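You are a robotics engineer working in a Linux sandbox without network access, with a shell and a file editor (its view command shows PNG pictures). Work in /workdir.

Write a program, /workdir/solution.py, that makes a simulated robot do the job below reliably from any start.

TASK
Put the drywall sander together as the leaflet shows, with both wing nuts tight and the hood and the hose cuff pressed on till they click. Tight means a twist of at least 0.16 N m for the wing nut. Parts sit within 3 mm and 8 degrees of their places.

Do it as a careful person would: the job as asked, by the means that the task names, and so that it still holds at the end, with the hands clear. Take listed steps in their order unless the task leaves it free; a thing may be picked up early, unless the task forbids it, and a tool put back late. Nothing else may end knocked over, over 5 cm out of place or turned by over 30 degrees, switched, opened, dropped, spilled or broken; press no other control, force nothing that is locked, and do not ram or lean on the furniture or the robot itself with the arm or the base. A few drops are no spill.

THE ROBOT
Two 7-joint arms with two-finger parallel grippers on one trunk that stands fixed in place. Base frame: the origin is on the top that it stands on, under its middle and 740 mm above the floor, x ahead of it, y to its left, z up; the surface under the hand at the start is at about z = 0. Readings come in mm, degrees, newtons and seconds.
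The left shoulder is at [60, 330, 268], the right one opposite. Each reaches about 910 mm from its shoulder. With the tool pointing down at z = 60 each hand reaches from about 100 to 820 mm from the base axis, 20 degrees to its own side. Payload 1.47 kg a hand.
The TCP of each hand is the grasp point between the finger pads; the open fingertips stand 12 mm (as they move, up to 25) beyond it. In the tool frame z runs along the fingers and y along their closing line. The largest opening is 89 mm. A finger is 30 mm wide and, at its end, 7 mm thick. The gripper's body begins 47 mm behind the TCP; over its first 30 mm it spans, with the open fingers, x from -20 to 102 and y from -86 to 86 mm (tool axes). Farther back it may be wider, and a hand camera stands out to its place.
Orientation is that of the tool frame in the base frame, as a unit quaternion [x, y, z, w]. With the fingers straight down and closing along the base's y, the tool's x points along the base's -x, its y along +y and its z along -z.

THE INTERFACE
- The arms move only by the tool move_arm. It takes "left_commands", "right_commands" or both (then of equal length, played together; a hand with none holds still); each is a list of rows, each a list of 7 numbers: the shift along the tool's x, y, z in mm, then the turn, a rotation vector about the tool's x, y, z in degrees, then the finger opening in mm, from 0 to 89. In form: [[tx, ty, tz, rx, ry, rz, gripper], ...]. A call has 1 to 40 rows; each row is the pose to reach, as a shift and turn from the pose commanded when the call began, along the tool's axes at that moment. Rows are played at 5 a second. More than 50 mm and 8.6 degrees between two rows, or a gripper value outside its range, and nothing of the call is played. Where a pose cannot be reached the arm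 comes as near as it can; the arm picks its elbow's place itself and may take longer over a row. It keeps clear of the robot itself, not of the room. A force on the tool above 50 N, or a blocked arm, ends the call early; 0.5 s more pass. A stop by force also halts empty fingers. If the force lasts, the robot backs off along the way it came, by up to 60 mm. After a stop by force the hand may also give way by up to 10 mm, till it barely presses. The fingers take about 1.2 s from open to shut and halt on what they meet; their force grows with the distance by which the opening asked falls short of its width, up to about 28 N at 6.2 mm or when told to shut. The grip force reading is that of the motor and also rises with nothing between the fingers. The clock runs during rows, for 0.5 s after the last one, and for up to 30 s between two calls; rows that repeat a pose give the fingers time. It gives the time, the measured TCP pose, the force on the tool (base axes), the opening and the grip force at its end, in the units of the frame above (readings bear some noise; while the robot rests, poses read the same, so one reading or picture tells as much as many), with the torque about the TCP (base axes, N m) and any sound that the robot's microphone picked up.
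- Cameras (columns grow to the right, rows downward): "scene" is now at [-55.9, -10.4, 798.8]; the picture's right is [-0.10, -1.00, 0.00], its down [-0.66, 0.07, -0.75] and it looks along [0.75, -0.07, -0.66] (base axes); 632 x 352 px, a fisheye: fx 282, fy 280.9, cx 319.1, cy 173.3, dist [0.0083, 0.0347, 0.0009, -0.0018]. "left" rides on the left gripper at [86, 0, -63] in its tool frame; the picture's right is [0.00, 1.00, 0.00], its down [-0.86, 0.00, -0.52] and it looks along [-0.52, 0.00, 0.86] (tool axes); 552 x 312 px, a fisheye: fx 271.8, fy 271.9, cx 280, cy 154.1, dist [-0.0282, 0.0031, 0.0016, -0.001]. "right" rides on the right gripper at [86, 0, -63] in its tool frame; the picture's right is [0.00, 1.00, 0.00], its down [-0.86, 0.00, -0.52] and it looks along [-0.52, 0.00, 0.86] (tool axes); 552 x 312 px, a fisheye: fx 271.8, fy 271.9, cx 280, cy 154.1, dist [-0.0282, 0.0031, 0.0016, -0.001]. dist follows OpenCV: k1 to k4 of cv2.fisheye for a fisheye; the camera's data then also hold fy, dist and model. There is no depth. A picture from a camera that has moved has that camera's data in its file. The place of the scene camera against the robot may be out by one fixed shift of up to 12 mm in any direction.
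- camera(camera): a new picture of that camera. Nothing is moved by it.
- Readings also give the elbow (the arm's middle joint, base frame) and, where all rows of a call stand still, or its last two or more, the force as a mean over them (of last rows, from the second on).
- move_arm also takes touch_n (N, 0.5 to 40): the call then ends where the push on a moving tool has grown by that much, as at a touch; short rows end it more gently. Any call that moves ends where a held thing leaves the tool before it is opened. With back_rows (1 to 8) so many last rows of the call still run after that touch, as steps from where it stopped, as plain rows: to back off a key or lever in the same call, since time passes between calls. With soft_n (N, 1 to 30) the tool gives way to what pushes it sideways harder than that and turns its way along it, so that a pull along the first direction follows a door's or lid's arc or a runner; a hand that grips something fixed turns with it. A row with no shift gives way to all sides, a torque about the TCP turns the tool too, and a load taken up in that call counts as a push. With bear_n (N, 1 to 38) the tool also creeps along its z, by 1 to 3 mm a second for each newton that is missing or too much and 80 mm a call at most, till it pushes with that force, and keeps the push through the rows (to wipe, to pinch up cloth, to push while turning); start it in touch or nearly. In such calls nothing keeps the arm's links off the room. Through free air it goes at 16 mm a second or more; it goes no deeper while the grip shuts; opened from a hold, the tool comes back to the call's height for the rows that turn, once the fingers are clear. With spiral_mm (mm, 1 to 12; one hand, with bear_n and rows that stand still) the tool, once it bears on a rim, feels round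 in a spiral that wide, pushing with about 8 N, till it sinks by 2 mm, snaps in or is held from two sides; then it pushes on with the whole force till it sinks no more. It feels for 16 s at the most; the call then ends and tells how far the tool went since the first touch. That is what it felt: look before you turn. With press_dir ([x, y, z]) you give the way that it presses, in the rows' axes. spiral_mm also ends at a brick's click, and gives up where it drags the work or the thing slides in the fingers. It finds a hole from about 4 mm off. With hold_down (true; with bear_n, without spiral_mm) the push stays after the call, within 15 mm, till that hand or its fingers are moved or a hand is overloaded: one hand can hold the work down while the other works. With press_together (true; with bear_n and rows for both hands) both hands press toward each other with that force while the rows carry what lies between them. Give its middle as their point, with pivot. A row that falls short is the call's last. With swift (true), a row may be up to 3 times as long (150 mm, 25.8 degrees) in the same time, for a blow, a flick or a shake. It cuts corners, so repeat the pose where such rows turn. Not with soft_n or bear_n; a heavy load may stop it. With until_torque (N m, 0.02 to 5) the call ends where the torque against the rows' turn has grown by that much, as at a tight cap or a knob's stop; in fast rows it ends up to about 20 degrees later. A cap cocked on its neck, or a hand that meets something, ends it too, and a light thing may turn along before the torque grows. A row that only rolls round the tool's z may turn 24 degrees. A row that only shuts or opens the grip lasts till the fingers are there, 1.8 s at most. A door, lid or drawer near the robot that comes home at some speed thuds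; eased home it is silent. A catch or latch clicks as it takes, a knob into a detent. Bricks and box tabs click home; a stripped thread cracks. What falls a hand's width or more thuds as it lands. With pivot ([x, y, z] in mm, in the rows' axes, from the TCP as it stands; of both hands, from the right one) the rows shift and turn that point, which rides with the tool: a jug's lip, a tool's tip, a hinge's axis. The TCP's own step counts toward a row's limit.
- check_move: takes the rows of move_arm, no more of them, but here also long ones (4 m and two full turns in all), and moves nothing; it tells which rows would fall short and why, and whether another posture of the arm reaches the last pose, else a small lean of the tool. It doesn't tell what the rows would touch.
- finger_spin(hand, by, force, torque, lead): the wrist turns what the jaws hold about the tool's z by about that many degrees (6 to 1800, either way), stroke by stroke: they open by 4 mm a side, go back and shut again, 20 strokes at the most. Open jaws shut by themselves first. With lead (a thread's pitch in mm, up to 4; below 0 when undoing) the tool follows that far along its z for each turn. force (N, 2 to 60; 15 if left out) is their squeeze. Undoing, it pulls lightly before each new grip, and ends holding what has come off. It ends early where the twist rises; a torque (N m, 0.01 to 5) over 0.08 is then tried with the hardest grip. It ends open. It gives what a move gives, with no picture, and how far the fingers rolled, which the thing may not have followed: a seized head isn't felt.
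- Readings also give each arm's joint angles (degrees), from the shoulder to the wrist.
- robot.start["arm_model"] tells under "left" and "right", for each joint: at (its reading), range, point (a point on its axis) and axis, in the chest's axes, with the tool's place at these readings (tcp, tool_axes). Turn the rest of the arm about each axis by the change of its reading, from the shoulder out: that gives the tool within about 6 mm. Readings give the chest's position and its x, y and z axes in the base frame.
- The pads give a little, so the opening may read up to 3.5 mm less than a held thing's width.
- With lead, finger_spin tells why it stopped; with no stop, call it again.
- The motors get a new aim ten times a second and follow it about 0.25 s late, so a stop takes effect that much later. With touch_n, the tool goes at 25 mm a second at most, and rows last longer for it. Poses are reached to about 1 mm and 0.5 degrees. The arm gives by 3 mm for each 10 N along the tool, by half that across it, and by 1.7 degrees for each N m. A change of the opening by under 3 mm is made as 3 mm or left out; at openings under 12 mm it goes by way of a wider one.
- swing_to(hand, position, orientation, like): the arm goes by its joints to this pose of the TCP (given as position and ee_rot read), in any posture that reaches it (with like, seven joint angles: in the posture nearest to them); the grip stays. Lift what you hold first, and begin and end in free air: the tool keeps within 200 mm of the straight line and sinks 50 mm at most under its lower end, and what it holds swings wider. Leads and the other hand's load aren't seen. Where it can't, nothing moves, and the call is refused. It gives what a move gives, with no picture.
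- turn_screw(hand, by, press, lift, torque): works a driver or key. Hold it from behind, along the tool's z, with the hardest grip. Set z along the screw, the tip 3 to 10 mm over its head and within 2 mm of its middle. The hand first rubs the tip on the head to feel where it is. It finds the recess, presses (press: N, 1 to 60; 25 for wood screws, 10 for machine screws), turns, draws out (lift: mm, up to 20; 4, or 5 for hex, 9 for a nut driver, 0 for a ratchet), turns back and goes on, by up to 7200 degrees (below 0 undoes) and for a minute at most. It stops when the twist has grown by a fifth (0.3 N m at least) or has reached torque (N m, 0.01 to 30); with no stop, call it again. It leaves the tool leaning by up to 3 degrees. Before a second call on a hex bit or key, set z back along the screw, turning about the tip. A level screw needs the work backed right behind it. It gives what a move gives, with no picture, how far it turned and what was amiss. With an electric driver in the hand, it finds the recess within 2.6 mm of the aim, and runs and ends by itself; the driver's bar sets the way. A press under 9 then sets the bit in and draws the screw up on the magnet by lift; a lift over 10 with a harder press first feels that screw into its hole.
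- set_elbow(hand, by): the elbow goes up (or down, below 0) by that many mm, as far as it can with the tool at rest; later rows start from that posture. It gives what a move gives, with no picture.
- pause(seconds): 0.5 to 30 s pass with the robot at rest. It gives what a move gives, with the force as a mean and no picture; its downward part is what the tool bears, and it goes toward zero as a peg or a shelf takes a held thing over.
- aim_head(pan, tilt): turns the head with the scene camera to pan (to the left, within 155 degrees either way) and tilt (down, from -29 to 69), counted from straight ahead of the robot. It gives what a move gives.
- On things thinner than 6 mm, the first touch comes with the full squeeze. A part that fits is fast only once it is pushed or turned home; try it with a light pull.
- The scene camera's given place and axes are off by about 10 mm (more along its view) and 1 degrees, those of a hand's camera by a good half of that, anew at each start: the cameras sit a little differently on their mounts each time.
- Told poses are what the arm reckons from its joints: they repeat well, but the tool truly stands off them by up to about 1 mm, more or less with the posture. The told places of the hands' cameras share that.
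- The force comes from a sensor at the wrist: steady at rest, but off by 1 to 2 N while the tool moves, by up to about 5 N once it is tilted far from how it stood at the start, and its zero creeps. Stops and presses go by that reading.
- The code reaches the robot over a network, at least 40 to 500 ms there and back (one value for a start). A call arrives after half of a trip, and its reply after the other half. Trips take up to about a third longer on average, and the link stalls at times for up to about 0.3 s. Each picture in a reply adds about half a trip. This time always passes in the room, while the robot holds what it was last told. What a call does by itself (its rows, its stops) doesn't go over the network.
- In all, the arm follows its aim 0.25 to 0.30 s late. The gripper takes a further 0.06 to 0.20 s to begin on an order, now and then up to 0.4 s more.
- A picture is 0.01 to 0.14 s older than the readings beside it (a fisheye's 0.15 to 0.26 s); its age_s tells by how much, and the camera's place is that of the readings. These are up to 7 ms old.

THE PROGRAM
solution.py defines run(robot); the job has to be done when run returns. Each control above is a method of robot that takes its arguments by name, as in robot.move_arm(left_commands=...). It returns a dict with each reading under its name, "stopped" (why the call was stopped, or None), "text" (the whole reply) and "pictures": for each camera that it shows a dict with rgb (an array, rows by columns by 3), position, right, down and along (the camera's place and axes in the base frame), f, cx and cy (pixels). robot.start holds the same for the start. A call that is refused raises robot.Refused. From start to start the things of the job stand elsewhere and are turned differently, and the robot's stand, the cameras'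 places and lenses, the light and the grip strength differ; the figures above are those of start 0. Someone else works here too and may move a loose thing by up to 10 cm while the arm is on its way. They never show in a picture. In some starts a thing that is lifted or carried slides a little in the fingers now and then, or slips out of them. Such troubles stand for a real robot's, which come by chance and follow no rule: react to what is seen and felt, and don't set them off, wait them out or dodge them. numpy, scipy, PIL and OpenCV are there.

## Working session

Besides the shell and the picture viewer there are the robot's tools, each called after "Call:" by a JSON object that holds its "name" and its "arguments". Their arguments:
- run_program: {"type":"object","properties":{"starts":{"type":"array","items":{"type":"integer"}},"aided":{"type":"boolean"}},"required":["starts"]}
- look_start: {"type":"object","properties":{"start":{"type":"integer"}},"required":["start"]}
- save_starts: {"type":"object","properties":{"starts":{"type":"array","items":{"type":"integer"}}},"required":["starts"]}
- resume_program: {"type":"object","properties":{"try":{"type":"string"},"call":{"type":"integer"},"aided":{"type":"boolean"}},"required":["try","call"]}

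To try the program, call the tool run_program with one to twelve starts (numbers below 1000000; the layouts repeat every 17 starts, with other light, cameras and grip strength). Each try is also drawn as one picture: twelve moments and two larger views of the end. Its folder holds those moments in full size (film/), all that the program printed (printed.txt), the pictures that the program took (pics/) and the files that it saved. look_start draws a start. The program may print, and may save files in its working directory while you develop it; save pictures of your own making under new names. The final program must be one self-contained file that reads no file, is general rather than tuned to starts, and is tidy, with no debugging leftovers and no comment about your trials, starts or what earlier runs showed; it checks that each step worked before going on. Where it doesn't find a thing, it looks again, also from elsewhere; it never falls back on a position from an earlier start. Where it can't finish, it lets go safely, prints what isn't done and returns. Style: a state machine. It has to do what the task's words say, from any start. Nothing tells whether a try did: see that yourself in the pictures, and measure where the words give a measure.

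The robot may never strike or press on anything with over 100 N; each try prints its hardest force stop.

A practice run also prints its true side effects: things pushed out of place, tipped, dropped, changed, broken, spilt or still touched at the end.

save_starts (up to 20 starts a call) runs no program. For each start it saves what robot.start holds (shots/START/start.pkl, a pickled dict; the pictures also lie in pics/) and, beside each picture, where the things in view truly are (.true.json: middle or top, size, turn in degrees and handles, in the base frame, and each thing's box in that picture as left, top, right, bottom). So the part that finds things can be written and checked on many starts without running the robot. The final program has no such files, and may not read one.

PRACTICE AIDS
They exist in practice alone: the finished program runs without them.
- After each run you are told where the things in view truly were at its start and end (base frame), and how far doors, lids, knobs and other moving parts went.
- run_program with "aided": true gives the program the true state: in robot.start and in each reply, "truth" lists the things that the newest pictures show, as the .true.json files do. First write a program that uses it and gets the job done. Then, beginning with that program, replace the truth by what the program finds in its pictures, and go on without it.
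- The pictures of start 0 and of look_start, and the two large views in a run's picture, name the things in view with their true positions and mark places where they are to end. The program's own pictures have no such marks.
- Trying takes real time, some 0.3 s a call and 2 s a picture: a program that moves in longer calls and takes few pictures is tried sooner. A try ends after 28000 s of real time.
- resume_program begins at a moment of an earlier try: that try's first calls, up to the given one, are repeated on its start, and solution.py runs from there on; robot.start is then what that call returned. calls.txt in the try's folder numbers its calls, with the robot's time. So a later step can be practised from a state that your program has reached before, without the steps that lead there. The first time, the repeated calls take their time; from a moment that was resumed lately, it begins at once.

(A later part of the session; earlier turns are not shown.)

```bash
cd /workdir; cat src/50_eyes.py src/70_job.py
```

```text
# ---------------------------------------------------------------- looking round

SURVEY_VIEWS = ((68, 340), (35, 430), (35, 300), (-5, 310), (-45, 300))
CLEAR_MATCH = 0.42
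MOST_MOUNT_ERROR = (25.0, 2.8)


def view_pose(at, yaw, elevation, distance, off_centre=0.0):
    """The tool pose whose camera sees a point from this elevation and distance, so far off its axis."""
    tool = tool_pose((0, 0, 0), yaw, 59 - elevation + off_centre)
    sight = (spin(z=yaw) @ spin(y=elevation))[:3, 0]
    return shift(*(np.asarray(at) - distance * sight - apply(tool, CAMERA_ON_TOOL[:3, 3]))) @ tool


def views(at, yaws, elevations, distances, off_centre=0.0):
    return [view_pose(at, yaw, elevation, distance, off_centre)
            for distance in distances for elevation in elevations for yaw in yaws]


def yaws_round(arm):
    """Yaws all round, the nearest to the hand's own first."""
    return tool_angles(arm.commanded)[1] + np.array(sorted(range(-180, 180, 20), key=abs))


class Eyes:
    """Takes pictures with the hands' cameras and keeps the room up to date."""

    def __init__(self, cell):
        self.cell, self.room, self.plate = cell, cell.room, cell.room.plate

    def look(self, arm, poses):
        """A picture from the first of these poses that the arm can reach."""
        arm.other.park()
        arm.grip(WIDE_OPEN)
        arm.travel_to_any(poses, rest=1)
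        return arm.picture()

    def hiding(self, but=None):
        """The known things, whose image must not be taken for another's; a coloured part shows against the plate."""
        things = [thing for thing in self.room.things
                  if thing.place is not None and thing is not but and thing.shape not in (BOARD, RIM, GUARD, OVERHEAD)]
        if but and but.shape not in (NUT, GRID) and (but.place is None or self.room.ground(but.middle) == PLATE_TOP):
            pale = [self.plate] + [part for part in self.room.fitted() if part.shape is GRID]
            return [thing for thing in things if thing not in pale]
        return things

    def sweep(self, scatter):
        """Pictures of the whole table from above; scatter varies the points of view."""
        pictures = []
        for arm in self.cell.arms[::-1]:
            for inward, reach in SURVEY_VIEWS:
                bearing = -arm.side * inward
                at = arm.chain.shoulder + reach * spin(z=bearing)[:3, 0] + self.cell.dice.uniform(-scatter, scatter, 3)
                yaws = bearing + np.array([180, 150, 210, 100, 260])
                with contextlib.suppress(Blocked):
                    pictures.append(self.look(arm, views(at * (1, 1, 0), yaws, (80, 70), [400])))
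        if not pictures:
            raise Setback("no view of the table")
        return pictures

    def survey(self, scatter=0):
        """Finds the leaflet and the plate, calibrates the cameras on the plate, then finds the rest."""
        pictures = self.sweep(scatter)
        mosaic = Mosaic(pictures)
        if not self.room.all(LEAFLET):
            place = mosaic.find_leaflet(self.hiding())
            if place is None:
                raise Setback("the leaflet was not found")
            self.room.things.append(Thing(LEAFLET, place))
        self.find_plate(mosaic)
        for arm in self.cell.arms:
            if not arm.calibrated:
                self.calibrate(arm, [picture for picture in pictures if picture.arm is arm], scatter)
        mosaic = Mosaic(pictures)
        self.room.things = [thing for thing in self.room.things if thing.shape not in (BOARD, RIM)]
        for _ in range(2):
            place = mosaic.find_board(self.hiding() + self.room.all(BOARD))
            if place is not None:
                self.room.things += [Thing(BOARD, place), Thing(RIM, place)]
        for part in self.room.loose():
            part.place = None
        self.find_missing(mosaic)

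    def find_plate(self, mosaic):
        place = mosaic.find(PLATE, self.room, [thing for thing in self.hiding() if thing.shape not in PARTS + (PLATE,)])
        if place is not None:
            flipped = self.plate.place is not None and place[:3, 0] @ self.plate.place[:3, 0] < 0
            self.room.move_plate(place @ spin(z=180 * flipped))
        elif not self.room.fitted():
            raise Setback("the plate was not found")

    def find_missing(self, mosaic):
        """Looks for the parts whose place is unknown: beside the plate first, then on it too."""
        for on_plate, part in itertools.product((False, True), self.room.loose()):
            if part.place is None:
                part.place = mosaic.find(part.shape, self.room, self.hiding(but=part if on_plate else None))

    def calibrate(self, arm, pictures, scatter):
        """Works out how the camera sits on the hand, from the plate's holes seen from all round."""
        bearing = heading(self.plate.middle - arm.chain.shoulder) + self.cell.dice.uniform(-scatter, scatter)
        for turn, elevation, distance in ((50, 80, 240), (120, 62, 200), (240, 70, 215), (310, 58, 200)):
            yaws = bearing + turn + np.array([0, 15, -15, 30, -30])
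            with contextlib.suppress(Blocked):
                pictures.append(self.look(arm, views(self.plate.middle, yaws, [elevation], [distance, distance + 50])))
        for _ in range(2):
            fit = fit_holes(pictures, self.plate.place, calibrate=True)
            if fit is None or np.any(np.greater(gap(np.eye(4), fit[1]), MOST_MOUNT_ERROR)):
                arm.mount, arm.calibrated = np.eye(4), False
                raise Setback(f"the {arm.name} camera could not be calibrated")
            arm.mount, arm.calibrated = fit[1], True
            self.room.move_plate(fit[0])

    def close_pictures(self, arm, thing):
        """Near pictures of a thing: from straight above, and aslant from another side."""
        distances = 130 + 0.8 * thing.shape.radius + thing.shape.half[2] + np.array([15, 75, 150])
        off_centre = 14 - thing.shape.radius / 15
        pictures = [self.look(arm, views(thing.middle, yaws_round(arm), (88, 100, 75), distances, off_centre))]
        yaws = tool_angles(arm.commanded)[1] + np.array([60, -60, 90, -90, 35, -35])
        beside = [arm.commanded @ shift(y=y) for y in (70, -70, 45, -45)]
        with contextlib.suppress(Blocked):
            pictures.append(self.look(arm, views(thing.middle, yaws, (72, 62), distances[:2], off_centre) + beside))
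        return pictures

    def measure(self, arm, part):
        """Measures a loose part from near by; looks farther round if it is not where it was."""
        for _ in range(3):
            last = part.middle
            pictures = self.close_pictures(arm, part)
            looks = [(picture, picture.open_view(self.hiding(but=part))) for picture in pictures]
            sighting = locate(part.shape, last, 25, self.room.ground(last), looks, guess=part.place)
            if sighting.match > CLEAR_MATCH:
                part.place = self.room.grounded(part.shape, sighting.place)
                if np.linalg.norm(part.middle - last) < 30:
                    return self.review(arm, pictures, part)
            else:
                part.place = None
                self.seek(arm, last)
                if part.place is None:
                    break
        part.place = None
        raise Setback(f"the {part.shape.name} is not where it was seen")

    def review(self, arm, pictures, part):
        """Makes sure that a part's neighbours still lie where they were seen."""
        gone = [other for other in self.room.loose() if other is not part and other.place is not None
                and np.linalg.norm(other.middle - part.middle) < 130 and self.is_gone(other, pictures)]
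        if gone:
            for other in gone:
                other.place = None
            self.seek(arm, part.middle)

    def is_gone(self, thing, pictures):
        """Whether pictures show the place of a thing without the thing in it."""
        chart = Chart(thing.middle, (1.6 * thing.shape.radius,) * 2, min(40 / thing.shape.radius, 1.5))
        covered = seen = whole = 0
        for picture in pictures:
            pixels, inside = chart.pixels(picture), chart.shadow(thing.shape.solids, thing.place, picture.eye)
            view = inside * sample(picture.open_view(self.hiding(but=thing)), pixels)
            covered += np.sum(view * sample(picture.masks[thing.shape.mask], pixels))
            seen, whole = seen + view.sum(), max(whole, inside.sum())
        return seen > 0.4 * whole and covered < (0.3 if thing.shape in (NUT, RING) else 0.68) * seen

    def confirm(self, arm, part):
        """Makes sure, from just above it, that a part still lies where it was measured."""
        picture = arm.picture()
        looks = [(picture, picture.open_view(self.hiding(but=part)))]
        sighting = refine(part.shape, part.place, looks, leeway(part.shape, part.place), reaches=(12, 7, 4, 2.5))
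        if sighting.match < CLEAR_MATCH:
            nearby = locate(part.shape, part.middle, 40, self.room.ground(part.middle), looks)
            sighting = nearby if nearby.match > sighting.match + 0.25 else sighting
        moved = np.linalg.norm(apply(sighting.place, part.shape.middle) - part.middle)
        if self.is_gone(part, [picture]) or (sighting.match > CLEAR_MATCH and moved > 4):
            raise Setback(f"the {part.shape.name} has been moved")

    def seek(self, arm, near):
        """Looks for the missing parts round a point."""
        pictures = []
        for offset in both(45):
            poses = views((near[0] + offset, near[1], 0), yaws_round(arm), (90, 75), (330, 400))
            with contextlib.suppress(Blocked):
                pictures.append(self.look(arm, poses))
        if pictures:
            self.find_missing(Mosaic(pictures))

    def measure_plate(self, arm):
        """Measures the plate from near by: by its holes, else by its outline, or by the hood once that is on."""
        for _ in range(2):
            hood = next((part for part in self.room.fitted() if part.shape is HOOD), None)
            base = hood or self.plate
            pictures = self.close_pictures(arm, base)
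            covers = [part for part in self.room.fitted() if part.shape in (RING, CUFF)]
            covers += [thing for thing in self.hiding() if thing is not self.plate and thing.seat is None]
            looks = [(picture, picture.open_view(covers)) for picture in pictures]
            sighting = refine(base.shape, base.place, looks, leeway(base.shape, base.place), reaches=(14, 7, 4, 2.5, 2.5))
            if sighting.match > 0.3:
                place = sighting.place @ inverse(hood.seat) if hood else sighting.place
                place = shift(*place[:2, 3]) @ spin(z=heading(place[:3, 0]))
                bare = all(part.shape in (BAR, NUT) for part in self.room.fitted())
                fit = fit_holes(pictures, place) if bare else None
                self.room.move_plate(fit[0] if fit else place)
                return pictures
            self.survey(scatter=30)
        raise Setback("the plate could not be measured")


# ---------------------------------------------------------------- the job

STEPS = (BAR, BAR, NUT, NUT, GRID, HOOD, RING, CUFF)
MOST_SETBACKS, MOST_RESTAGINGS = 9, 8


class State(enum.Enum):
    SURVEY = enum.auto()
    PLACE_PLATE = enum.auto()
    CHOOSE = enum.auto()
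    MEASURE = enum.auto()
    PLAN = enum.auto()
    PICK = enum.auto()
    RESTAGE = enum.auto()
    MAKE_ROOM = enum.auto()
    FIT = enum.auto()
    SCREW = enum.auto()
    PRESS = enum.auto()
    ADVANCE = enum.auto()
    RECOVER = enum.auto()
    FINISH = enum.auto()


class Job:
    """The state machine: each state is a method that does its work and names the next state."""

    def __init__(self, robot):
        self.cell = Cell(robot)
        self.room = self.cell.room
        self.eyes, self.planner = Eyes(self.cell), Planner(self.cell)
        self.hands = {arm: Hand(arm) for arm in self.cell.arms}
        self.step = self.setbacks = self.restagings = self.clicks = 0
        self.part = self.arm = self.move = self.blocked = self.plate_home = None
        self.surveyed = self.board_drawn = False
        self.measured_by = {}
        self.troubles = collections.Counter()

    @property
    def hand(self):
        return self.hands[self.arm]

    def run(self):
        state = State.SURVEY
        while state is not None:
            try:
                state = getattr(self, state.name.lower())()
            except Exception as trouble:
                state = self.after_setback(state, trouble)

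    def after_setback(self, state, trouble):
        print(f"{state.name.lower()}: {trouble}")
        self.setbacks += 1
        self.troubles[self.part] += 1
        if state is State.FINISH:
            return None
        return State.RECOVER if self.setbacks <= MOST_SETBACKS else State.FINISH

    def survey(self):
        for arm in self.cell.arms:
            arm.draw_back()
        self.surveyed = False
        self.eyes.survey(scatter=40 if self.setbacks else 0)
        self.surveyed = True
        return State.PLACE_PLATE

    def place_plate(self):
        """Slides the plate a little if a stud stands where no arm can work on it."""
        if self.plate_home is None:
            self.plate_home = self.room.plate.place
        move = self.planner.placing_plate(self.plate_home) if STEPS[self.step] in (BAR, NUT) else None
        if move:
            self.eyes.measure_plate(move.grasp.arm)
            self.hands[move.grasp.arm].slide_plate(move)
            self.eyes.measure_plate(move.grasp.arm)
            if gap(self.room.plate.place, move.places[0])[0] > 10:
                raise Setback("the plate did not slide to its place")
        return State.CHOOSE

    def choose(self):
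        """Picks the part for the step: of two alike, the one that gave less trouble and lies more freely."""
        shape = STEPS[self.step]
        parts = [part for part in self.room.loose() if part.shape is shape and part.place is not None]
        if not parts:
            self.surveyed = False
            raise Setback(f"no {shape.name} was found")
        return self.turn_to(min(parts, key=lambda part: (self.troubles[part], -self.room.space_round(part))))

    def turn_to(self, part, blocked=None):
        self.part, self.blocked, self.measured_by = part, blocked, {}
        self.arm = min(self.cell.arms, key=lambda arm: np.linalg.norm(arm.chain.shoulder - part.middle))
        return State.PLAN

    def measure(self):
        """Measures the part with the chosen arm's camera; where that gets no view, the other arm's will do."""
        self.measured_by[self.arm] = False
        with contextlib.suppress(Blocked):
            self.eyes.measure(self.arm, self.part)
            self.measured_by[self.arm] = True
        if any(self.measured_by.values()):
            return State.PLAN
        if self.arm.other in self.measured_by:
            raise Setback(f"no arm gets a view of the {self.part.shape.name}")
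        self.arm = self.arm.other
        return State.MEASURE

    def plan(self):
        self.move = self.planner.plan(self.part, self.arm, self.blocked)
        if self.move:
            self.arm = self.move.grasp.arm
        elif self.measured_by:
            return State.MAKE_ROOM
        return State.PICK if self.arm in self.measured_by else State.MEASURE

    def make_room(self):
        """Frees a part that cannot be taken: draws the board aside a little, nudges the part, or moves a neighbour."""
        part, planner = self.part, self.planner
        rim = None if self.board_drawn else planner.rim_beside(part)
        move = rim and planner.sliding(rim, part)
        if move:
            self.hands[move.grasp.arm].slide(rim, move)
            self.board_drawn = True
            return State.SURVEY
        move = planner.nudging(part)
        if move:
            self.hands[move.grasp.arm].slide(part, move)
            return self.after_restaging()
        obstacle = None if self.blocked else planner.obstacle(part, self.arm)
        if obstacle is None:
            planner.spurned.clear()
            raise Setback(f"no way to take the {part.shape.name}")
        return self.turn_to(obstacle, blocked=part)

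    def pick(self):
        grasp, part = self.move.grasp, self.part
        if self.move.seats:
            self.eyes.measure_plate(self.arm)
        self.planner.spurned.append((self.arm, part.place @ grasp.tool))
        self.hand.approach(part, grasp)
        self.eyes.confirm(self.arm, part)
        self.hand.take(part, grasp)
        self.planner.spurned.pop()
        return State.FIT if self.move.seats else State.RESTAGE

    def restage(self):
        """Puts the part down so that it can be taken for fitting."""
        self.hand.put_down(self.move.places)
        return self.after_restaging()

    def after_restaging(self):
        self.restagings += 1
        if self.restagings > MOST_RESTAGINGS:
            raise Setback(f"the {self.part.shape.name} does not come to stand as it should")
        self.measured_by = {}
        return State.CHOOSE if self.blocked else State.MEASURE

    def fit(self):
        self.clicks = self.cell.clicks
        self.part.seat = self.hand.insert(self.move.seats)
        self.room.move_plate(self.room.plate.place)
        if self.part.shape is NUT:
            return State.SCREW
        if FITS[self.part.shape].pusher is not None:
            return State.PRESS
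        self.hand.let_go(4)
        return State.ADVANCE

    def screw(self):
        """A nut counts as fitted only once it is down and tight."""
        seat, self.part.seat, self.arm.load = self.part.seat, None, None
        if self.hand.screw_down() < NUT_TRAVEL - 2.5:
            raise Setback("the wing nut got tight before it was down")
        self.part.seat = seat
        return State.ADVANCE

    def press(self):
        place = self.hand.let_go(4)
        if self.cell.clicks == self.clicks and not self.hand.press_on(self.part, place):
            self.part.seat = None
            raise Setback(f"the {self.part.shape.name} did not click")
        return State.ADVANCE

    def advance(self):
        self.hand.withdraw()
        self.step += 1
        self.setbacks = self.restagings = 0
        return State.CHOOSE if self.step < len(STEPS) else State.FINISH

    def set_down_load(self, hand):
        """Puts a part that is still held on a free spot; looks for one that has slipped out."""
        arm, load = hand.arm, hand.arm.load
        if hand.holds():
            hand.put_down(self.planner.places_for(arm))
        else:
            arm.load = None
            self.eyes.seek(arm, arm.tool[:3, 3])
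            self.surveyed &= load.part.place is not None

    def recover(self):
        for hand in self.hands.values():
            hand.withdraw()
            if hand.arm.load:
                self.set_down_load(hand)
        return State.PLACE_PLATE if self.surveyed and self.setbacks % 3 else State.SURVEY

    def finish(self):
        """Leaves the hands empty and clear, and tells what is not done."""
        if self.step < len(STEPS):
            print("not done:", ", ".join(shape.name for shape in STEPS[self.step:]))
        else:
            print("the sander is assembled")
        for hand in self.hands.values():
            hand.withdraw()
            if hand.holds():
                self.set_down_load(hand)
            with contextlib.suppress(Setback):
                hand.arm.park()


def run(robot):
    Job(robot).run()
```

```bash
cd /workdir; cat src/60_hands.py; cat dev/debug.py dev/build.py dev/ed.py
```

```text
# ---------------------------------------------------------------- handling

THREAD_PITCH, NUT_TRAVEL = 1.0, 6.0
SNUG_TORQUE, TIGHT_TORQUE, LEAST_TORQUE = 0.1, 0.3, 0.22


def pecks(shape):
    """The shifts, and for a long part the turns too, with which a way in is felt for; the least first."""
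    yaws = (0, 0.9, -0.9) if shape in (GRID, HOOD) else (0,)
    tries = [(1.4 * (i + j / 2), 1.4 * j * np.sqrt(0.75), yaw) for i in range(-4, 5) for j in range(-4, 5) for yaw in yaws]
    tries.sort(key=lambda peck: (round(np.hypot(*peck[:2]) + 2 * abs(peck[2]), 1), heading(peck)))
    return tries[:37 + 7 * (len(yaws) - 1)]


class Fit:
    """How a part goes in.

    ledge: how high over its seat it stands when it misses; aside: how far off it surely misses;
    force: the push to feel with; depth: how far it sinks by that push at least;
    pusher: the opening of the fingertips that press it on till it clicks, if it has to click.
    """

    def __init__(self, ledge, aside, force, depth, pusher=None):
        self.ledge, self.aside, self.force, self.depth, self.pusher = ledge, aside, force, depth, pusher


FITS = {
    BAR: Fit(20, 7, 7, 14),
    NUT: Fit(10, 6, 14, 2.5),
    GRID: Fit(8, 4.5, 4, 5.5),
    HOOD: Fit(8, 3.5, 4, 4.5, pusher=0),
    RING: Fit(47, 5, 6, 40),
    CUFF: Fit(27, 5, 8, 6, pusher=18),
}


class Load:
    """A part in the fingers: its pose in the tool frame, and the width at which it is held."""

    def __init__(self, part, in_hand, width):
        self.part, self.in_hand, self.width = part, in_hand, width


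def height(T):
    return T[2, 3]


class Hand:
    """What one arm does with parts."""

    def __init__(self, arm):
        self.arm, self.cell, self.room = arm, arm.cell, arm.cell.room

    def holds(self):
        load = self.arm.load
        return load is not None and self.arm.width > max(load.width - 6, 0.4 * load.width)

    def check_hold(self):
        if not self.holds():
            raise Setback(f"the {self.arm.load.part.shape.name} slipped out of the fingers")

    def rise(self, by):
        self.arm.move(shift(z=by) @ self.arm.commanded, step=15)

    def lower(self, expected, force, doubt=3.0):
        """Lowers the load till it touches, as is expected at a pose; tells whether it did."""
        beyond = doubt + 0.4 * force
        touched = self.arm.feel(shift(z=-beyond) @ expected, force, slow=beyond + 8)
        self.check_hold()
        return touched

    def approach(self, thing, grasp, then=()):
        """Hovers over a thing, ready to come down to a grasp."""
        hover, *down = grasp.way_down(thing.place)
        self.arm.other.park()
        self.arm.grip(grasp.opening)
        self.arm.travel(hover, then=[*down, *then], rest=1)

    def come_down(self, thing, grasp, beyond, force, slow):
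        """Feels its way down to a grasp and so far beyond it; returns how high over the grasp it touched, if it did."""
        _, low, tool = grasp.way_down(thing.place)
        aslant = grasp.slope[:2].any()
        if (aslant and self.arm.feel(low, force, slow=8)) or self.arm.feel(shift(z=-beyond) @ tool, force, slow):
            return height(self.arm.tool) - height(tool)
        return None

    def close_on(self, part, grasp):
        """From above it, closes on a part; for a low pinch the fingers feel for the ground first."""
        arm, tool = self.arm, part.place @ grasp.tool
        growth = (tip_length(grasp.width) - tip_length(grasp.opening)) * -tool[2, 2]
        low = self.room.headroom(placed_balls(tool, finger_ends(grasp.width))) < 0.5
        touch = self.come_down(part, grasp, growth + 6 if low else 0, 5, slow=16 if low else 8)
        if touch is not None:
            if touch + growth > 2.5:
                raise Setback(f"the fingers met something on their way to the {part.shape.name}")
            self.rise(growth + 0.2)
        return arm.grip(grasp.width - 10)

    def take(self, part, grasp):
        """Closes on a part and lifts it."""
        arm, tool = self.arm, part.place @ grasp.tool
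        width = self.close_on(part, grasp)
        as_meant = max(grasp.width - 4, 1.2) < width < grasp.width + 3
        if not as_meant and part.shape is NUT:
            width = arm.grip(0)
        if not as_meant and (part.shape is not NUT or width < 10):
            arm.grip(grasp.opening)
            raise Setback(f"the fingers did not close rightly on the {part.shape.name}")
        missed = (inverse(arm.tool) @ tool)[:3, 3] * (1, 0, 1)
        arm.load = Load(part, shift(*missed) @ inverse(grasp.tool), width)
        part.place = None
        low = shift(z=LAST_DROP) @ arm.commanded
        arm.play([low, *tool_line(low, shift(*grasp.slope) @ low, step=15)])
        self.check_hold()
        if not as_meant:
            raise Setback(f"the {part.shape.name} lies askew in the fingers")

    def slide(self, thing, plan):
        """Sets the shut fingertips down beside a part or inside a board's rim, and slides it along with them."""
        arm, tool, way = self.arm, thing.place @ plan.grasp.tool, plan.slide
        self.approach(thing, plan.grasp, then=[shift(*way) @ tool])
        if (self.come_down(thing, plan.grasp, 4, 4, slow=12) or 0) > 1.5:
            raise Setback(f"the fingertips met something on their way down to the {thing.shape.name}")
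        self.rise(1.5)
        arm.move(shift(*way) @ arm.commanded, step=3, pressing=True, touch_n=20)
        arm.move(shift(*-0.08 * way) @ arm.commanded)
        self.rise(HOVER)
        thing.place = shift(*0.9 * way) @ thing.place

    def slide_plate(self, plan):
        """Takes the plate by its frame and slides it over the table."""
        arm, plate, grasp = self.arm, self.room.plate, plan.grasp
        start, goal = plate.place @ grasp.tool, plan.places[0] @ grasp.tool
        self.approach(plate, grasp, then=[goal])
        if abs(self.close_on(plate, grasp) - grasp.width) > 4:
            raise Setback("the fingers did not close rightly on the plate")
        held = inverse(arm.tool) @ plate.place
        arm.play(tool_line(arm.commanded, goal @ inverse(start) @ arm.commanded, step=3, turn=1.5), touch_n=15)
        place = arm.tool @ held
        self.room.move_plate(shift(*place[:2, 3]) @ spin(z=heading(place[:3, 0])))
        arm.grip(grasp.opening)
        self.rise(HOVER)

    def let_go(self, gap_each_side):
        """Opens the fingers; returns where the load was."""
        arm = self.arm
        place = arm.tool @ arm.load.in_hand
        arm.load = None
        arm.grip(arm.width + 2 * gap_each_side)
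        return place

    def withdraw(self):
        """Lifts the hand into free air, opening it first if it grips something that is to stay."""
        arm = self.arm
        if arm.load is None and arm.opening < arm.width - 1:
            arm.grip(arm.width + 8)
        if height(arm.commanded) < TRAVEL_HEIGHT - 5:
            arm.move(raised(arm.commanded, min(height(arm.commanded) + 90, TRAVEL_HEIGHT)), step=15)

    def carry_to_any(self, plans):
        """Carries the load to the first pose that can be reached; each plan is that pose and those to follow."""
        self.arm.other.park()
        for index, (goal, *then) in enumerate(plans):
            with contextlib.suppress(Blocked):
                self.arm.travel(goal, then, rest=1)
                self.check_hold()
                return index
        raise Blocked(f"no clear way for the {self.arm.load.part.shape.name}")

    def put_down(self, places):
        part = self.arm.load.part
        tools = [place @ inverse(self.arm.load.in_hand) for place in places]
        tool = tools[self.carry_to_any([(shift(z=HOVER) @ tool, tool) for tool in tools])]
        self.lower(tool, 4, doubt=14)
        place = self.let_go(2)
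        self.arm.grip(self.arm.width + 12)
        self.rise(HOVER)
        middle = apply(place, part.shape.middle)
        part.place = settled(part.shape, part.shape.resting(pose(place[:3, :3]), middle, self.room.ground(middle)))

    def insert(self, seats):
        """Brings the load onto the first of these seats within reach, by feel; returns that seat."""
        arm, shape = self.arm, self.arm.load.part.shape
        fit = FITS[shape]
        homes = [self.room.plate.place @ seat @ inverse(arm.load.in_hand) for seat in seats]
        index = self.carry_to_any([[shift(z=fit.ledge + HOVER) @ home] + [home @ turn for turn in turns_at_seat(shape)]
                                   for home in homes])
        ledge = self.find_ledge(shift(z=fit.ledge) @ homes[index], fit)
        if not any(self.peck(shift(x, y) @ ledge @ spin(z=yaw), fit) for x, y, yaw in pecks(shape)):
            raise Setback(f"the {shape.name} found no way in")
        return seats[index]

    def find_ledge(self, expected, fit):
        """Sets the load down beside its way in, to feel how high it stands when it misses."""
        arm, above = self.arm, self.arm.commanded
        for side in both(fit.aside):
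            arm.move(above @ shift(y=side), rest=1)
            touched = self.lower(expected @ shift(y=side), fit.force)
            excess = height(arm.tool) - height(expected)
            if touched and -min(fit.depth, 4) < excess < 14:
                slid = shift(z=excess) @ expected
                arm.load.in_hand = inverse(slid) @ expected @ arm.load.in_hand
                arm.play([raised(arm.commanded, height(slid) + 2.5)])
                return slid
            arm.move(above @ shift(y=side))
        raise Setback(f"the seat for the {arm.load.part.shape.name} is not where it was seen")

    def peck(self, spot, fit):
        """Sets the load down at a spot on its ledge; tells whether it went in, and lifts it again if not."""
        arm, shape = self.arm, self.arm.load.part.shape
        weight = self.weigh(shift(z=2.5) @ spot)
        self.lower(spot, fit.force)
        sunk = height(spot) - height(arm.tool)
        if sunk > 2.5:
            for force in (fit.force, 16):
                self.lower(shift(z=-fit.ledge) @ spot, force)
                if height(spot) - height(arm.tool) > fit.depth:
                    return True
            raise Setback(f"the {shape.name} sticks on its way in")
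        pull = self.weigh(raised(arm.commanded, height(spot) + 2.5)) - weight
        return shape is NUT and sunk > 0.9 and pull > 0.7 and self.lower(spot, fit.force)

    def weigh(self, tool):
        """Rests at a pose near by; returns the downward force on the hand there."""
        self.arm.play([tool] * 3)
        return -self.arm.read("contact_force")[2]

    def press_on(self, part, place):
        """Presses a part that sits loosely at a place down with the fingertips; tells whether it clicked."""
        arm, opening, clicks = self.arm, FITS[part.shape].pusher, self.cell.clicks
        top = part.shape.corners[:, 2].max() + tip_length(opening)
        above = raised(arm.commanded, height(place) + top + 8)
        arm.move(above)
        arm.grip(opening)
        for force in (36, 39):
            arm.feel(shift(z=height(part.place) + top - 17 - height(above)) @ above, force, slow=60)
            arm.move(above, rest=1)
            if self.cell.clicks > clicks:
                return True
        return False

    def twist(self):
        """The torque against the hand's roll."""
        return -self.arm.read("ft_torque") @ self.arm.tool[:3, 2]

    def roll_from(self, start):
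        return (heading(start[:3, 0]) - heading(self.arm.commanded[:3, 0]) + 45) % 360 - 45

    def catch_wings(self):
        """Closes on a nut's wings, clear of its hub; returns how far the hand had to rise for it."""
        risen = 0
        for _ in range(4):
            width = self.arm.grip(0)
            if 1.2 < width < 8:
                return risen
            step = 2 if width >= 8 else -2
            self.arm.grip(24)
            self.rise(step)
            risen += step
        raise Setback("the wing nut's wings were not caught")

    def screw_down(self):
        """Turns the nut in the fingers down its thread, half a turn at a time, and twists it tight."""
        arm, turned = self.arm, 0.0
        start, slack = arm.commanded, self.twist()
        for _ in range(2 * int(NUT_TRAVEL / THREAD_PITCH) + 10):
            roll = self.roll_from(start)
            if roll > 172:
                arm.play([start @ spin(z=roll)])
                arm.grip(48)
                arm.play([arm.commanded @ spin(z=-angle) for angle in [*range(20, 181, 20), 180]])
                slack, roll = self.twist(), roll - 180
                start = shift(z=self.catch_wings()) @ start
            angles = np.linspace(roll, 180, int((180 - roll) / 7.5) + 2)
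            stroke = [start @ shift(z=3.5 + THREAD_PITCH * (angle - roll) / 360) @ spin(z=angle) for angle in angles]
            arm.play(stroke[:1] * 2, pressing=True)
            snug = arm.play(stroke[1:], pressing=True, until_torque=SNUG_TORQUE)
            turn = self.roll_from(start) - roll
            start, turned = start @ shift(z=THREAD_PITCH * turn / 360), turned + turn
            if snug and self.tighten(start, slack):
                return turned * THREAD_PITCH / 360
        raise Setback("the wing nut does not get tight")

    def tighten(self, start, slack):
        """Twists a snug nut on, bearing down on it so that the plate stays put; tells whether it got tight."""
        arm, roll, torque = self.arm, self.roll_from(start), 0.0
        pressed = start @ shift(z=6.5)
        for angle in roll + np.arange(0, 45, 4):
            arm.play([pressed @ spin(z=angle)] * 3, pressing=True)
            torque = self.twist() - slack
            if torque > TIGHT_TORQUE:
                break
        arm.play([pressed @ spin(z=angle - 2), start @ spin(z=angle - 2)])
        return torque > LEAST_TORQUE
import pickle,time,traceback,builtins
np.set_printoptions(precision=1,suppress=True,linewidth=200)
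NAMES={'sander plate':PLATE,'clamp bar':BAR,'wing nut':NUT,'dust grid':GRID,'sander hood':HOOD,'suction ring':RING,'hose cuff':CUFF,'sander hood board':BOARD,'sander parts board':BOARD}
DBG=dict(pics=[],truth=[],state='',t=0,n=0,swings=0,plans=[],sum=[])
MAXSB=8
LOG=open('log.txt','w')
def log(*a): builtins.print(f"[{DBG['t']:.0f}s c{time.process_time():.0f} #{DBG['n']}]",*a,file=LOG,flush=True)
def print(*a): log('!!',*a); builtins.print(f"[{DBG['t']:.0f}s #{DBG['n']}]",*a)
class Spy:
    def __init__(s,r): s.r=r; s.Refused=r.Refused; s.start=r.start
    def __getattr__(s,n):
        f=getattr(s.r,n)
        def g(**k):
            try: o=f(**k)
            except s.Refused as e: log('   REFUSED',n,e,np.round(k.get('like',[]))); raise
            DBG['n']+=1; DBG['t']=o.get('time_s',DBG['t'])
            if n=='check_move' and 'fall short' in o['text']: log('   check:',o['text'][o['text'].find('('):][:150])
            if n=='move_arm' and DBG['state'][:4] in('MAKE','PLAC') and 'touch_n' in k:
                h=[x for x in k if x.endswith('commands')][0][:-9]; log('      ',np.array(o[h+'_position']),np.array(o[h+'_contact_force']),o['stopped'])
            if n=='swing_to': DBG['swings']+=1
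            if o.get('truth'): DBG['truth']=o['truth']
            if o.get('stopped') and 'as much as was asked' not in o['stopped'] and 'amount asked' not in o['stopped']: print('   STOP',o['stopped'][:120])
            for l in o['text'].splitlines():
                if l.startswith('heard'): log('   SOUND',l); DBG['sum'].append(l[7:])
            return o
        return g
def hook(cls,name):
    def deco(f):
        old=getattr(cls,name); setattr(cls,name,lambda s,*a,**k:f(old,s,*a,**k))
    return deco
def roomdump(r): return [(t.shape.name,t.place,t.seat) for t in r.things]
@hook(Arm,'picture')
def _(old,a):
    p=old(a); ok,j=cv2.imencode('.png',p.data['rgb'])
    DBG['pics'].append(dict(p.data,rgb=j,tool=p.tool,width=p.opening,arm=a.name,mount=a.mount,truth=DBG['truth'],state=DBG['state'],time=DBG['t'],n=DBG['n'],room=roomdump(a.cell.room))); return p
@hook(Arm,'finish')
def _(old,a,path,rest=0):
    pred=a.chain.follow(a.joints[None],path)[-1,0]; old(a,path,rest)
    if not np.abs(pred-a.joints).max()<15: log('   posture off',pred,a.joints)
@hook(Arm,'travel')
def _(old,a,goal,then=(),rest=0):
    try: return old(a,goal,then,rest)
    except Blocked as e: log('   blocked:',e,a.joints,goal[:3,3],tool_angles(goal)[0],round(tool_angles(goal)[1])); raise
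def true_of(th):
    ts=[t for t in DBG['truth'] if NAMES.get(t['name']) is th.shape and 'centre' in t]
    if not ts or th.place is None: return ''
    t=min(ts,key=lambda t:np.linalg.norm(t['centre']-th.middle))
    return f"err {th.middle-t['centre']} true yaw {t['yaw']} tilt {t['tilt']}"
def desc(th): return f"{th.shape.name} "+('?' if th.place is None else f"{th.middle} yaw {heading(th.place[:3,0]):.1f} tilt {angle_between(th.place[:3,2],UP):.0f} {true_of(th)}")
_ref=refine
def refine(*a,**k):
    r=_ref(*a,**k); DBG['ref']=r; return r
_loc=locate
def locate(*a,**k):
    r=_loc(*a,**k); DBG['match']=round(float(r.match),2); return r
@hook(Eyes,'measure')
def _(old,s,arm,part): old(s,arm,part); log('measured',arm.name[0],desc(part),'match',DBG['match'])
@hook(Eyes,'confirm')
def _(old,s,arm,part):
    try: old(s,arm,part)
    finally: r=DBG['ref']; log('  confirm %.2f'%r.match,apply(r.place,part.shape.middle)-part.middle)
@hook(Eyes,'measure_plate')
def _(old,s,arm): r=old(s,arm); log('plate',arm.name[0],desc(s.plate),'match %.2f'%DBG['ref'].match); return r
@hook(Eyes,'seek')
def _(old,s,arm,near):
    miss=[p for p in s.room.loose() if p.place is None]; old(s,arm,near); log('SEEK',near,[desc(p) for p in miss])
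@hook(Eyes,'calibrate')
def _(old,s,arm,pics,sc): old(s,arm,pics,sc); log('mount',arm.name,arm.mount[:3,3],turn_vector(arm.mount).round(2).tolist(),len(pics))
@hook(Eyes,'survey')
def _(old,s,**k): old(s,**k); log('surveyed; missing',[t.shape.name for t in s.room.things if t.place is None],'boards',len(s.room.all(BOARD)))
@hook(Planner,'plan')
def _(old,s,part,fav,blocked=None):
    DBG['plans'].append(dict(room=roomdump(s.room),part=s.room.things.index(part),fav=fav.name,n=DBG['n'],joints=[a.joints for a in s.arms]))
    t=time.process_time(); p=old(s,part,fav,blocked)
    if not p: log('plan none',part.shape.name,'%.0fs'%(time.process_time()-t))
    else: g=p.grasp; T=part.place@g.tool; log('plan',g.arm.name[0],'seats' if p.seats else 'places',len(p.seats or p.places),f'w {g.width:.0f}/{g.opening:.0f} lean {lean_angles(-T[:3,2]):.0f} tool',g.tool[:3,3],*([p.places[0][:3,3],'tilt %.0f'%lean_angles(p.places[0][:3,2])] if p.places else []),'room',s.least_room,'%.0fs'%(time.process_time()-t))
    return p
@hook(Hand,'take')
def _(old,s,part,g):
    try: old(s,part,g)
    finally: log('  take width',s.arm.width)
@hook(Hand,'lower')
def _(old,s,goal,force,doubt=3.0):
    r=old(s,goal,force,doubt); log('    lower',s.arm.tool[:3,3],'touch' if r else '-','exp z %.1f'%goal[2,3],'F',force,'w',s.arm.width); DBG['low']=DBG.get('low',0)+1; return r
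@hook(Arm,'feel')
def _(old,s,goal,force,slow=12.0):
    r=old(s,goal,force,slow)
    if not s.load: log('    feel',s.tool[:3,3],'touch' if r else '-','goal',goal[:3,3],'F',s.read('contact_force'))
    return r
@hook(Arm,'grip')
def _(old,s,o):
    z=s.tool[2,3]; r=old(s,o)
    if DBG['state'][:4] in('PICK','PLAC') and o<89: log('    grip %.0f -> %.1f'%(o,r),'z %.1f %.1f'%(z,s.tool[2,3]),'F',s.read('contact_force'))
    return r
@hook(Hand,'find_ledge')
def _(old,s,e,fit): r=old(s,e,fit); log('  ledge %+.1f'%(r[2,3]-e[2,3])); DBG['ledge']=r[2,3]; DBG['low']=0; return r
@hook(Hand,'insert')
def _(old,s,seats): r=old(s,seats); log('  inserted, depth %.1f'%(DBG['ledge']-s.arm.tool[2,3])); DBG['sum'].append(f"{s.arm.load.part.shape.name.split()[-1]}:{DBG['low']-1}"); return r
@hook(Hand,'weigh')
def _(old,s,T):
    r=old(s,T)
    if s.arm.load.part.shape is NUT: log('    weigh %.1f'%r)
    return r
@hook(Hand,'slide')
def _(old,s,part,m): old(s,part,m); log('  slid',part.shape.name,m.slide); DBG['sum'].append('slid-'+part.shape.name[-3:])
@hook(Hand,'slide_plate')
def _(old,s,m):
    log('  sliding plate',desc(s.room.plate),'to',m.places[0][:3,3],heading(m.places[0][:3,0]),m.grasp.arm.name); DBG['sum'].append('slid-plate')
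    try: old(s,m)
    finally: log('  slid plate',desc(s.room.plate))
@hook(Hand,'catch_wings')
def _(old,s):
    r=old(s)
    if r: log('    wings risen',r)
    return r
@hook(Hand,'twist')
def _(old,s): r=old(s); DBG.setdefault('tw',[]).append(round(float(r),2)); return r
@hook(Hand,'screw_down')
def _(old,s):
    try: r=old(s); log('  screwed %.2f'%r); DBG['sum'].append('T%.2f/%.1f'%(DBG['tw'][-1],r)); return r
    finally: log('  twists',DBG.pop('tw',0))
@hook(Hand,'press_on')
def _(old,s,part,place): r=old(s,part,place); log('  pressed',r,'stood %.1f over'%(place[2,3]-part.place[2,3])); return r
for st in State:
    @hook(Job,st.name.lower())
    def _(old,s,st=st):
        if time.process_time()>1500 and st is not State.FINISH: print('CPU LIMIT'); return State.FINISH
        DBG['state']=st.name+' '+(s.part.shape.name if s.part else '')
        if st in(State.PICK,State.FIT,State.SCREW,State.PRESS,State.RESTAGE,State.MAKE_ROOM,State.RECOVER): log(st.name)
        return old(s)
@hook(Job,'after_setback')
def _(old,s,state,trouble):
    if not isinstance(trouble,Setback): log(traceback.format_exc()); print('BUG',repr(trouble))
    DBG['sb']=DBG.get('sb',0)+1
    r=old(s,state,trouble)
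    return State.FINISH if r and DBG['sb']>=MAXSB else r
def run(robot):
    j=Job(Spy(robot)); c=j.cell
    try: j.run()
    finally:
        pickle.dump(dict(pics=DBG['pics'],plans=DBG['plans'],room=roomdump(c.room),mounts={a.name:a.mount for a in c.arms},start={k:v for k,v in robot.start.items() if k!='pictures'}),open('data.pkl','wb'))
        print('cpu %.0f'%time.process_time(),'swings',DBG['swings'],*DBG['sum'])
import sys,glob
src=''.join(open(f).read() for f in sorted(glob.glob('/workdir/src/*.py')))
open('/workdir/solution.py','w').write(src+''.join('\n\n'+open(f).read() for f in sys.argv[1:]))
def sub(f,a,b):
    f='/workdir/src/'+f; t=open(f).read(); assert t.count(a)==1,(f,a,t.count(a)); open(f,'w').write(t.replace(a,b))
def between(f,a,b,new):
    """replace from a up to (not including) b; b None = end"""
    f='/workdir/src/'+f; t=open(f).read(); assert t.count(a)==1,(f,a,t.count(a)); i=t.index(a); j=len(t) if b is None else t.index(b,i+1)
    open(f,'w').write(t[:i]+new+t[j:])
```

```bash
cd /workdir; cat dev/t27.py dev/mock.py dev/tr.py dev/ncw.py; tail -60 runs/048_start47/log.txt | cut -c1-220
```

```text
from tr import *
def margins(a,joints):
    tool, points, axes = a.chain.forward(joints)
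    links, hand = a.chain.balls(points, axes), placed_balls(tool, HAND_BALLS)
    outer = np.concatenate([links[:, -3:], hand], 1)
    m=[np.minimum(joints - a.chain.low, a.chain.high - joints).min(1) - 4, ball_gap(outer, links[:, :5]) - 5, a.cell.room.clearance(links[:, 3:]) - 12,(np.linalg.svd(a.chain.jacobian(tool, points, axes), compute_uv=False)[:, -1]-.035)*500, ball_gap(np.concatenate([links, hand], 1), a.other.body(PARKED)) - 10]
    return np.array(m).T
if __name__=='__main__':
  d=load('047_start8'); p=min(d['plans'],key=lambda p:abs(p['n']-194)); j=parked(job(p['room'])); P=j.planner
  for t in j.room.things:
    if t.place is not None: print(t.shape.name,t.middle,heading(t.place[:3,0]),t.place[:3,3])
  for A in j.cell.arms:
    for yaw in range(-96,264,45):
      for z in (42,106,160):
        T=tool_pose((113,136,z),yaw); q=A.chain.solve(T[None])[0]; q=q[~np.isnan(q[:,0])]
        if not len(q): print(A.name,yaw,z,'none'); continue
        e=A.comfort(q,False)+1e-3*A.ease(q,False); k=e.argmax(); print(A.name[0],yaw,z,q[k].round(),margins(A,q[k:k+1])[0].round(),'%.2f'%e[k],'body %.0f'%j.room.elbowroom(placed_balls([T],HAND_BALLS))[0],A.postures(T,[tool_pose((113,136,42),yaw)],False)[1][:1].round(2).tolist())
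import pickle,json,numpy as np,sys,copy
from scipy.spatial.transform import Rotation
def truth(i):
    out={}
    for c in('scene','left','right'):
        for t in json.load(open(f'/workdir/shots/{i}/pics/000_{c}.true.json'))['things']:
            if 'yaw' in t: out[(t['name'],tuple(t['centre']))]=t
    return list(out.values())
class Mock:
    class Refused(Exception): pass
    def __init__(s,S,i):
        s.S=S; s.start=pickle.load(open(f'/workdir/shots/{i}/start.pkl','rb')); s.start['truth']=truth(i); s.start["text"]=""; s.r=dict(s.start); s.rows=0
        s.ch={h:S.Chain(s.start['arm_model'][h],S.shift(0,0,268)) for h in('left','right')}
        for h in s.ch: s.set(h,np.array(s.start[h+'_joint angles']))
    def set(s,h,q):
        T=s.ch[h].forward(q[None])[0][0]; s.r=dict(s.r,stopped=None)
        s.r[h+'_joint angles']=list(q); s.r[h+'_position']=list(T[:3,3]); s.r[h+'_ee_rot']=list(Rotation.from_matrix(T[:3,:3]).as_quat())
    def move_arm(s,**k):
        S=s.S
        for h in s.ch:
            rows=k.get(h+'_commands')
            if rows:
                assert len(rows)<=40
                q=np.array(s.r[h+'_joint angles']); T=s.ch[h].forward(q[None])[0][0]
                path=[T@S.shift(*r[:3])@S.spin(*r[3:6]) for r in rows]
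                for A,B in zip([T]+path,path):
                    d,a=S.gap(A,B); assert d<=50 and a<=24,(d,a)
                Q=s.ch[h].follow(q[None],path); s.rows+=len(rows)+3
                assert not np.isnan(Q).any()
                s.set(h,Q[-1,0]); s.r[h+'_grip_width']=rows[-1][6]
        return s.r
    def swing_to(s,hand,position,orientation,like): s.set(hand,np.array(like)); return s.r
    def check_move(s,**k): return {'text':'every row is in reach'}
    def camera(s,camera): return dict(s.r,pictures={camera:{}})
if __name__=='__main__':
    sys.path.insert(0,'/workdir'); import solution as S,os
    os.chdir('/tmp')
    for i in map(int,sys.argv[1:]):
        m=Mock(S,i); print('==',i); S.run(m); print(m.rows/5,'s')
from pl import *
from solution import *
import re,glob
NAME={'sander plate':PLATE,'clamp bar':BAR,'wing nut':NUT,'dust grid':GRID,'sander hood':HOOD,'suction ring':RING,'hose cuff':CUFF}
def parked(j):
    for a in j.cell.arms: j.cell.robot.set(a.name,PARKED*1)
    j.cell.reading.update(j.cell.robot.r)
    for a in j.cell.arms: a.commanded=a.tool
    return j
def truth_room(i):
    L=[]
    for t in mock.truth(i):
        c,yaw=np.array(t['centre'],float),t['yaw']
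        if 'board' in t['name']: P=shift(*c[:2])@spin(z=yaw); L+=[('board',P),('rim',P)]
        elif 'leaflet' in t['name']: L.append(('leaflet',shift(*c[:2])@spin(z=yaw+90)@shift(-99)@spin(y=27)))
        elif t['name'] in NAME:
            s=NAME[t['name']]; tilt=t['tilt']
            R=spin() if tilt<20 else spin(x=108) if s is HOOD else spin(y=94) if s is CUFF else spin(y=90)
            L.append((s.name,s.resting(spin(z=yaw)@R,c,0 if s is PLATE or (s is NUT and c[2]<11) else 6)))
    return L
def room_of(i):
    fs=sorted(glob.glob(f'/workdir/runs/04*_start{i}/data.pkl'))
    return load(fs[-1].split('/')[-2])['plans'][0]['room'] if fs else truth_room(i)
if __name__=='__main__':
  for i in map(int,sys.argv[2:]):
    j=parked(job(room_of(i))); P=j.planner; t=time.process_time(); c=P.stud_comfort(j.room.plate.place); m=P.placing_plate(j.room.plate.place); s=f'{i} comfort {c:.2f}'
    if m:
        d=inverse(j.room.plate.place)@m.places[0]; s+=f' move {m.grasp.arm.name} {(m.places[0]-j.room.plate.place)[:2,3]} {heading(d[:3,0]):.0f} -> {P.stud_comfort(m.places[0]):.2f} ({time.process_time()-t:.0f}s)'; j.room.move_plate(m.places[0])
    print(s,simulate(j) if sys.argv[1]=='s' else '',flush=True)
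import sys,glob,re,collections
for run in sys.argv[1:]:
  for f in sorted(glob.glob(f'/workdir/runs/{run}_start*/log.txt')):
    L=open(f).read().splitlines()
    for i,l in enumerate(L):
        if '!!' in l and ('no clear way' in l or 'no posture' in l or 'fell short' in l or 'reaches none' in l):
            j=i-1; c=collections.Counter(); bl=[]
            while j>0 and re.search(r'check:|blocked:|REFUSED|posture off',L[j]):
                m=re.search(r'would meet ([^;]*);|\(row \d+: ([^;]*);',L[j])
                if 'check:' in L[j]: c[(m.group(1) or m.group(2)) if m else L[j][-60:]]+=1
                elif 'REFUSED' in L[j]: c['refused']+=1
                elif 'blocked' in L[j]: bl.append(L[j].split('arm ',1)[1][-100:])
                j-=1
            print(f.split('/')[-2],l[:75],dict(c)); print('      ',bl[0] if bl else '')
[619s c131 #410]     feel [ 181.3 -201.9   32. ] touch goal [ 182.3 -201.2   25.9] F [0.5 0.4 0.9]
[621s c131 #412]     grip 11 -> 17.7 z 32.0 33.3 F [0.6 0.8 2.8]
[622s c131 #413]   take width 17.7
[622s c131 #413] RESTAGE
[628s c131 #416]     lower [ 234.8 -177.9   33.4] touch exp z 33.3 F 4 w 17.2
[637s c132 #426] measured l wing nut [ 225.6 -171.4   13.4] yaw 139.1 tilt 92 err [-0.4  0.6  0.4] true yaw -50.0 tilt 90 match 0.93
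[637s c135 #426] plan l places 4 w 38/54 lean 0 tool [-16.7   3.5  13.4] [153.9  97.6   3.3] tilt 26 room 2.5 2s
[637s c135 #426] PICK
[642s c135 #427]     grip 54 -> 54.1 z 112.9 113.0 F [0.5 0.2 0.4]
[643s c135 #430]   confirm 0.62 [-0.1  0.4 -0. ]
[648s c135 #431]     feel [ 228.3 -169.7   28.2] touch goal [ 228.3 -169.1   22.3] F [ 0.4 -0.2  0.7]
[650s c135 #433]     grip 28 -> 37.2 z 30.5 30.6 F [ 0.6 -0.2  0.4]
[652s c135 #434]   take width 37.2
[652s c135 #434] RESTAGE
[665s c135 #438]     lower [162.9  92.3  23.7] touch exp z 22.9 F 4 w 37.2
[675s c136 #448] measured l wing nut [151.1 100.2  10.5] yaw 165.8 tilt 0 err [ 0.1  1.2 -0.5] true yaw -14.0 tilt 0 match 0.74
[675s c138 #448] plan l seats 11 w 3/19 lean 0 tool [ 0.  0. 39.] room 2.5 2s
[675s c138 #448] PICK
[679s c139 #451]    blocked: no clear way for the left arm [-68.9  84.  113.3 131.3 -44.5 100.1 -80.4] [305.9 160.8 208.2] [-8.9  0.2  0. ] 88
[686s c140 #454] plate l plate [305.4 172.6  17. ] yaw 113.1 tilt 0 err [-0.6  0.6  0. ] true yaw 113.0 tilt 0 match 0.88
[688s c140 #455]     grip 19 -> 19.2 z 207.9 207.7 F [ 0.6 -0.4  0.5]
[688s c142 #455]    blocked: no clear way for the left arm [-83.9  68.7 128.5 152.2 -48.9  78.6  13.2] [151.1 100.3  84. ] [-0.   0.1  0. ] 76
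[688s c142 #455] !! pick: no clear way for the left arm
[688s c142 #455] RECOVER
[688s c144 #455] plan l seats 11 w 3/19 lean 0 tool [ 0.  0. 39.] room 2.5 2s
[694s c144 #456]    blocked: the left arm has no posture for that pose [-83.9  68.7 128.5 152.2 -49.   78.6  13.2] [163.  157.8  97.3] [-16.    3.3   0. ] 78
[694s c144 #456]    blocked: the left arm has no posture for that pose [-83.9  68.7 128.5 152.2 -49.   78.6  13.2] [182.  150.3  97.3] [-13.9   8.6   0. ] 58
[700s c145 #462] measured l wing nut [151.8  99.8  10.5] yaw 166.2 tilt 0 err [ 0.8  0.8 -0.5] true yaw -14.0 tilt 0 match 0.72
[700s c147 #462] plan l seats 11 w 3/19 lean 0 tool [ 0.  0. 39.] room 2.5 2s
[700s c147 #462] PICK
[704s c148 #465]    blocked: no clear way for the left arm [ -54.4   80.2  111.1  122.1  -45.   109.4 -102.9] [299.4 162.8 208.2] [-7.6  4.7  0. ] 58
[704s c149 #465]    blocked: no clear way for the left arm [ -54.4   80.2  111.1  122.1  -45.   109.4 -102.9] [300.  182.6 208.2] [ 7.8  4.2 -0. ] -62
[704s c150 #465]    blocked: no clear way for the left arm [ -54.4   80.2  111.1  122.1  -45.   109.4 -102.9] [305.1 161.2 208.2] [-8.9  0.3  0. ] 88
[704s c151 #465]    blocked: no clear way for the left arm [ -54.4   80.2  111.1  122.1  -45.   109.4 -102.9] [305.7 183.9 208.2] [ 8.9 -0.3  0. ] -92
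[704s c152 #465]    blocked: no clear way for the left arm [ -54.4   80.2  111.1  122.1  -45.   109.4 -102.9] [295.9 166.3 208.2] [-4.9  7.4  0. ] 33
[711s c152 #468] plate l plate [305.9 172.2  17. ] yaw 113.1 tilt 0 err [-0.1  0.2  0. ] true yaw 113.0 tilt 0 match 0.87
[713s c152 #469]     grip 19 -> 18.4 z 207.6 207.5 F [ 0.3 -0.2  0.4]
[713s c154 #469]    blocked: no clear way for the left arm [ -55.6   86.2  123.6  139.4  -53.3  113.3 -124.1] [151.9  99.8  84. ] [-0.   0.1  0. ] -104
[713s c154 #469] !! pick: no clear way for the left arm
[713s c154 #469] RECOVER
[765s c156 #508]    posture off [ 22.9 -52.8  28.8 146.6  33.9  65.  -32.7] [  1.1 -64.7  38.4 144.2  49.7  79.4 -46.6]
[775s c168 #524] surveyed; missing [] boards 2
[775s c173 #524] plan l places 4 w 35/51 lean 7 tool [-16.3   0.1  -2. ] [333.5 -72.6  19.7] tilt 123 room 0.8 5s
[794s c173 #527]    blocked: the left arm has no posture for that pose [-42.2  37.5  12.   92.7 -18.   35.5  24.9] [634.  743.2 106.6] [-0.1 -0.3  0. ] 165
[794s c173 #527]    blocked: the left arm has no posture for that pose [-42.2  37.5  12.   92.7 -18.   35.5  24.9] [659.9 702.7 106.6] [ 0.3 -0.1  0. ] -100
[796s c174 #530]    blocked: the left arm has no posture for that pose [-44.3  57.3  19.4  52.4 -16.9  72.3 -17.9] [579.9 727.5 231.7] [  5.5 -30.5   0. ] -170
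[796s c174 #530]    blocked: the left arm has no posture for that pose [-44.3  57.3  19.4  52.4 -16.9  72.3 -17.9] [579.8 741.8 231.7] [ -5.3 -30.5   0. ] 170
[796s c174 #530]    blocked: the left arm has no posture for that pose [-44.3  57.3  19.4  52.4 -16.9  72.3 -17.9] [584.8 714.  231.7] [ 15.6 -26.8   0. ] -150
[796s c174 #530]    blocked: the left arm has no posture for that pose [-44.3  57.3  19.4  52.4 -16.9  72.3 -17.9] [584.7 755.3 231.7] [-15.4 -26.9   0. ] 150
[796s c174 #530]    blocked: the left arm has no posture for that pose [-44.3  57.3  19.4  52.4 -16.9  72.3 -17.9] [594.1 703.1 231.7] [ 23.8 -19.9   0. ] -130
[796s c174 #530]    blocked: the left arm has no posture for that pose [-44.3  57.3  19.4  52.4 -16.9  72.3 -17.9] [606.5 696.  231.7] [ 29.2 -10.5   0. ] -110
[796s c174 #530]    blocked: the left arm has no posture for that pose [-44.3  57.3  19.4  52.4 -16.9  72.3 -17.9] [669.9 727.5 231.7] [  5.5 -30.5   0. ] -170
[796s c174 #530]    blocked: the left arm has no posture for that pose [-44.3  57.3  19.4  52.4 -16.9  72.3 -17.9] [669.8 741.8 231.7] [ -5.3 -30.5   0. ] 170
[796s c174 #530]    blocked: the left arm has no posture for that pose [-44.3  57.3  19.4  52.4 -16.9  72.3 -17.9] [674.8 714.  231.7] [ 15.6 -26.8   0. ] -150
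[796s c174 #530]    blocked: the left arm has no posture for that pose [-44.3  57.3  19.4  52.4 -16.9  72.3 -17.9] [684.1 703.1 231.7] [ 23.8 -19.9   0. ] -130
[796s c174 #530]    blocked: the left arm has no posture for that pose [-44.3  57.3  19.4  52.4 -16.9  72.3 -17.9] [696.5 696.  231.7] [ 29.2 -10.5   0. ] -110
[796s c174 #530] SEEK [665.5 734.8   7. ] ['wing nut ?']
[796s c174 #530] !! measure: the wing nut is not where it was seen
[796s c174 #530] !! not done: wing nut, wing nut, dust grid, hood, suction ring, hose cuff
[803s c174 #533] !! cpu 174 swings 45 slid-plate bar:1 bar:1
```

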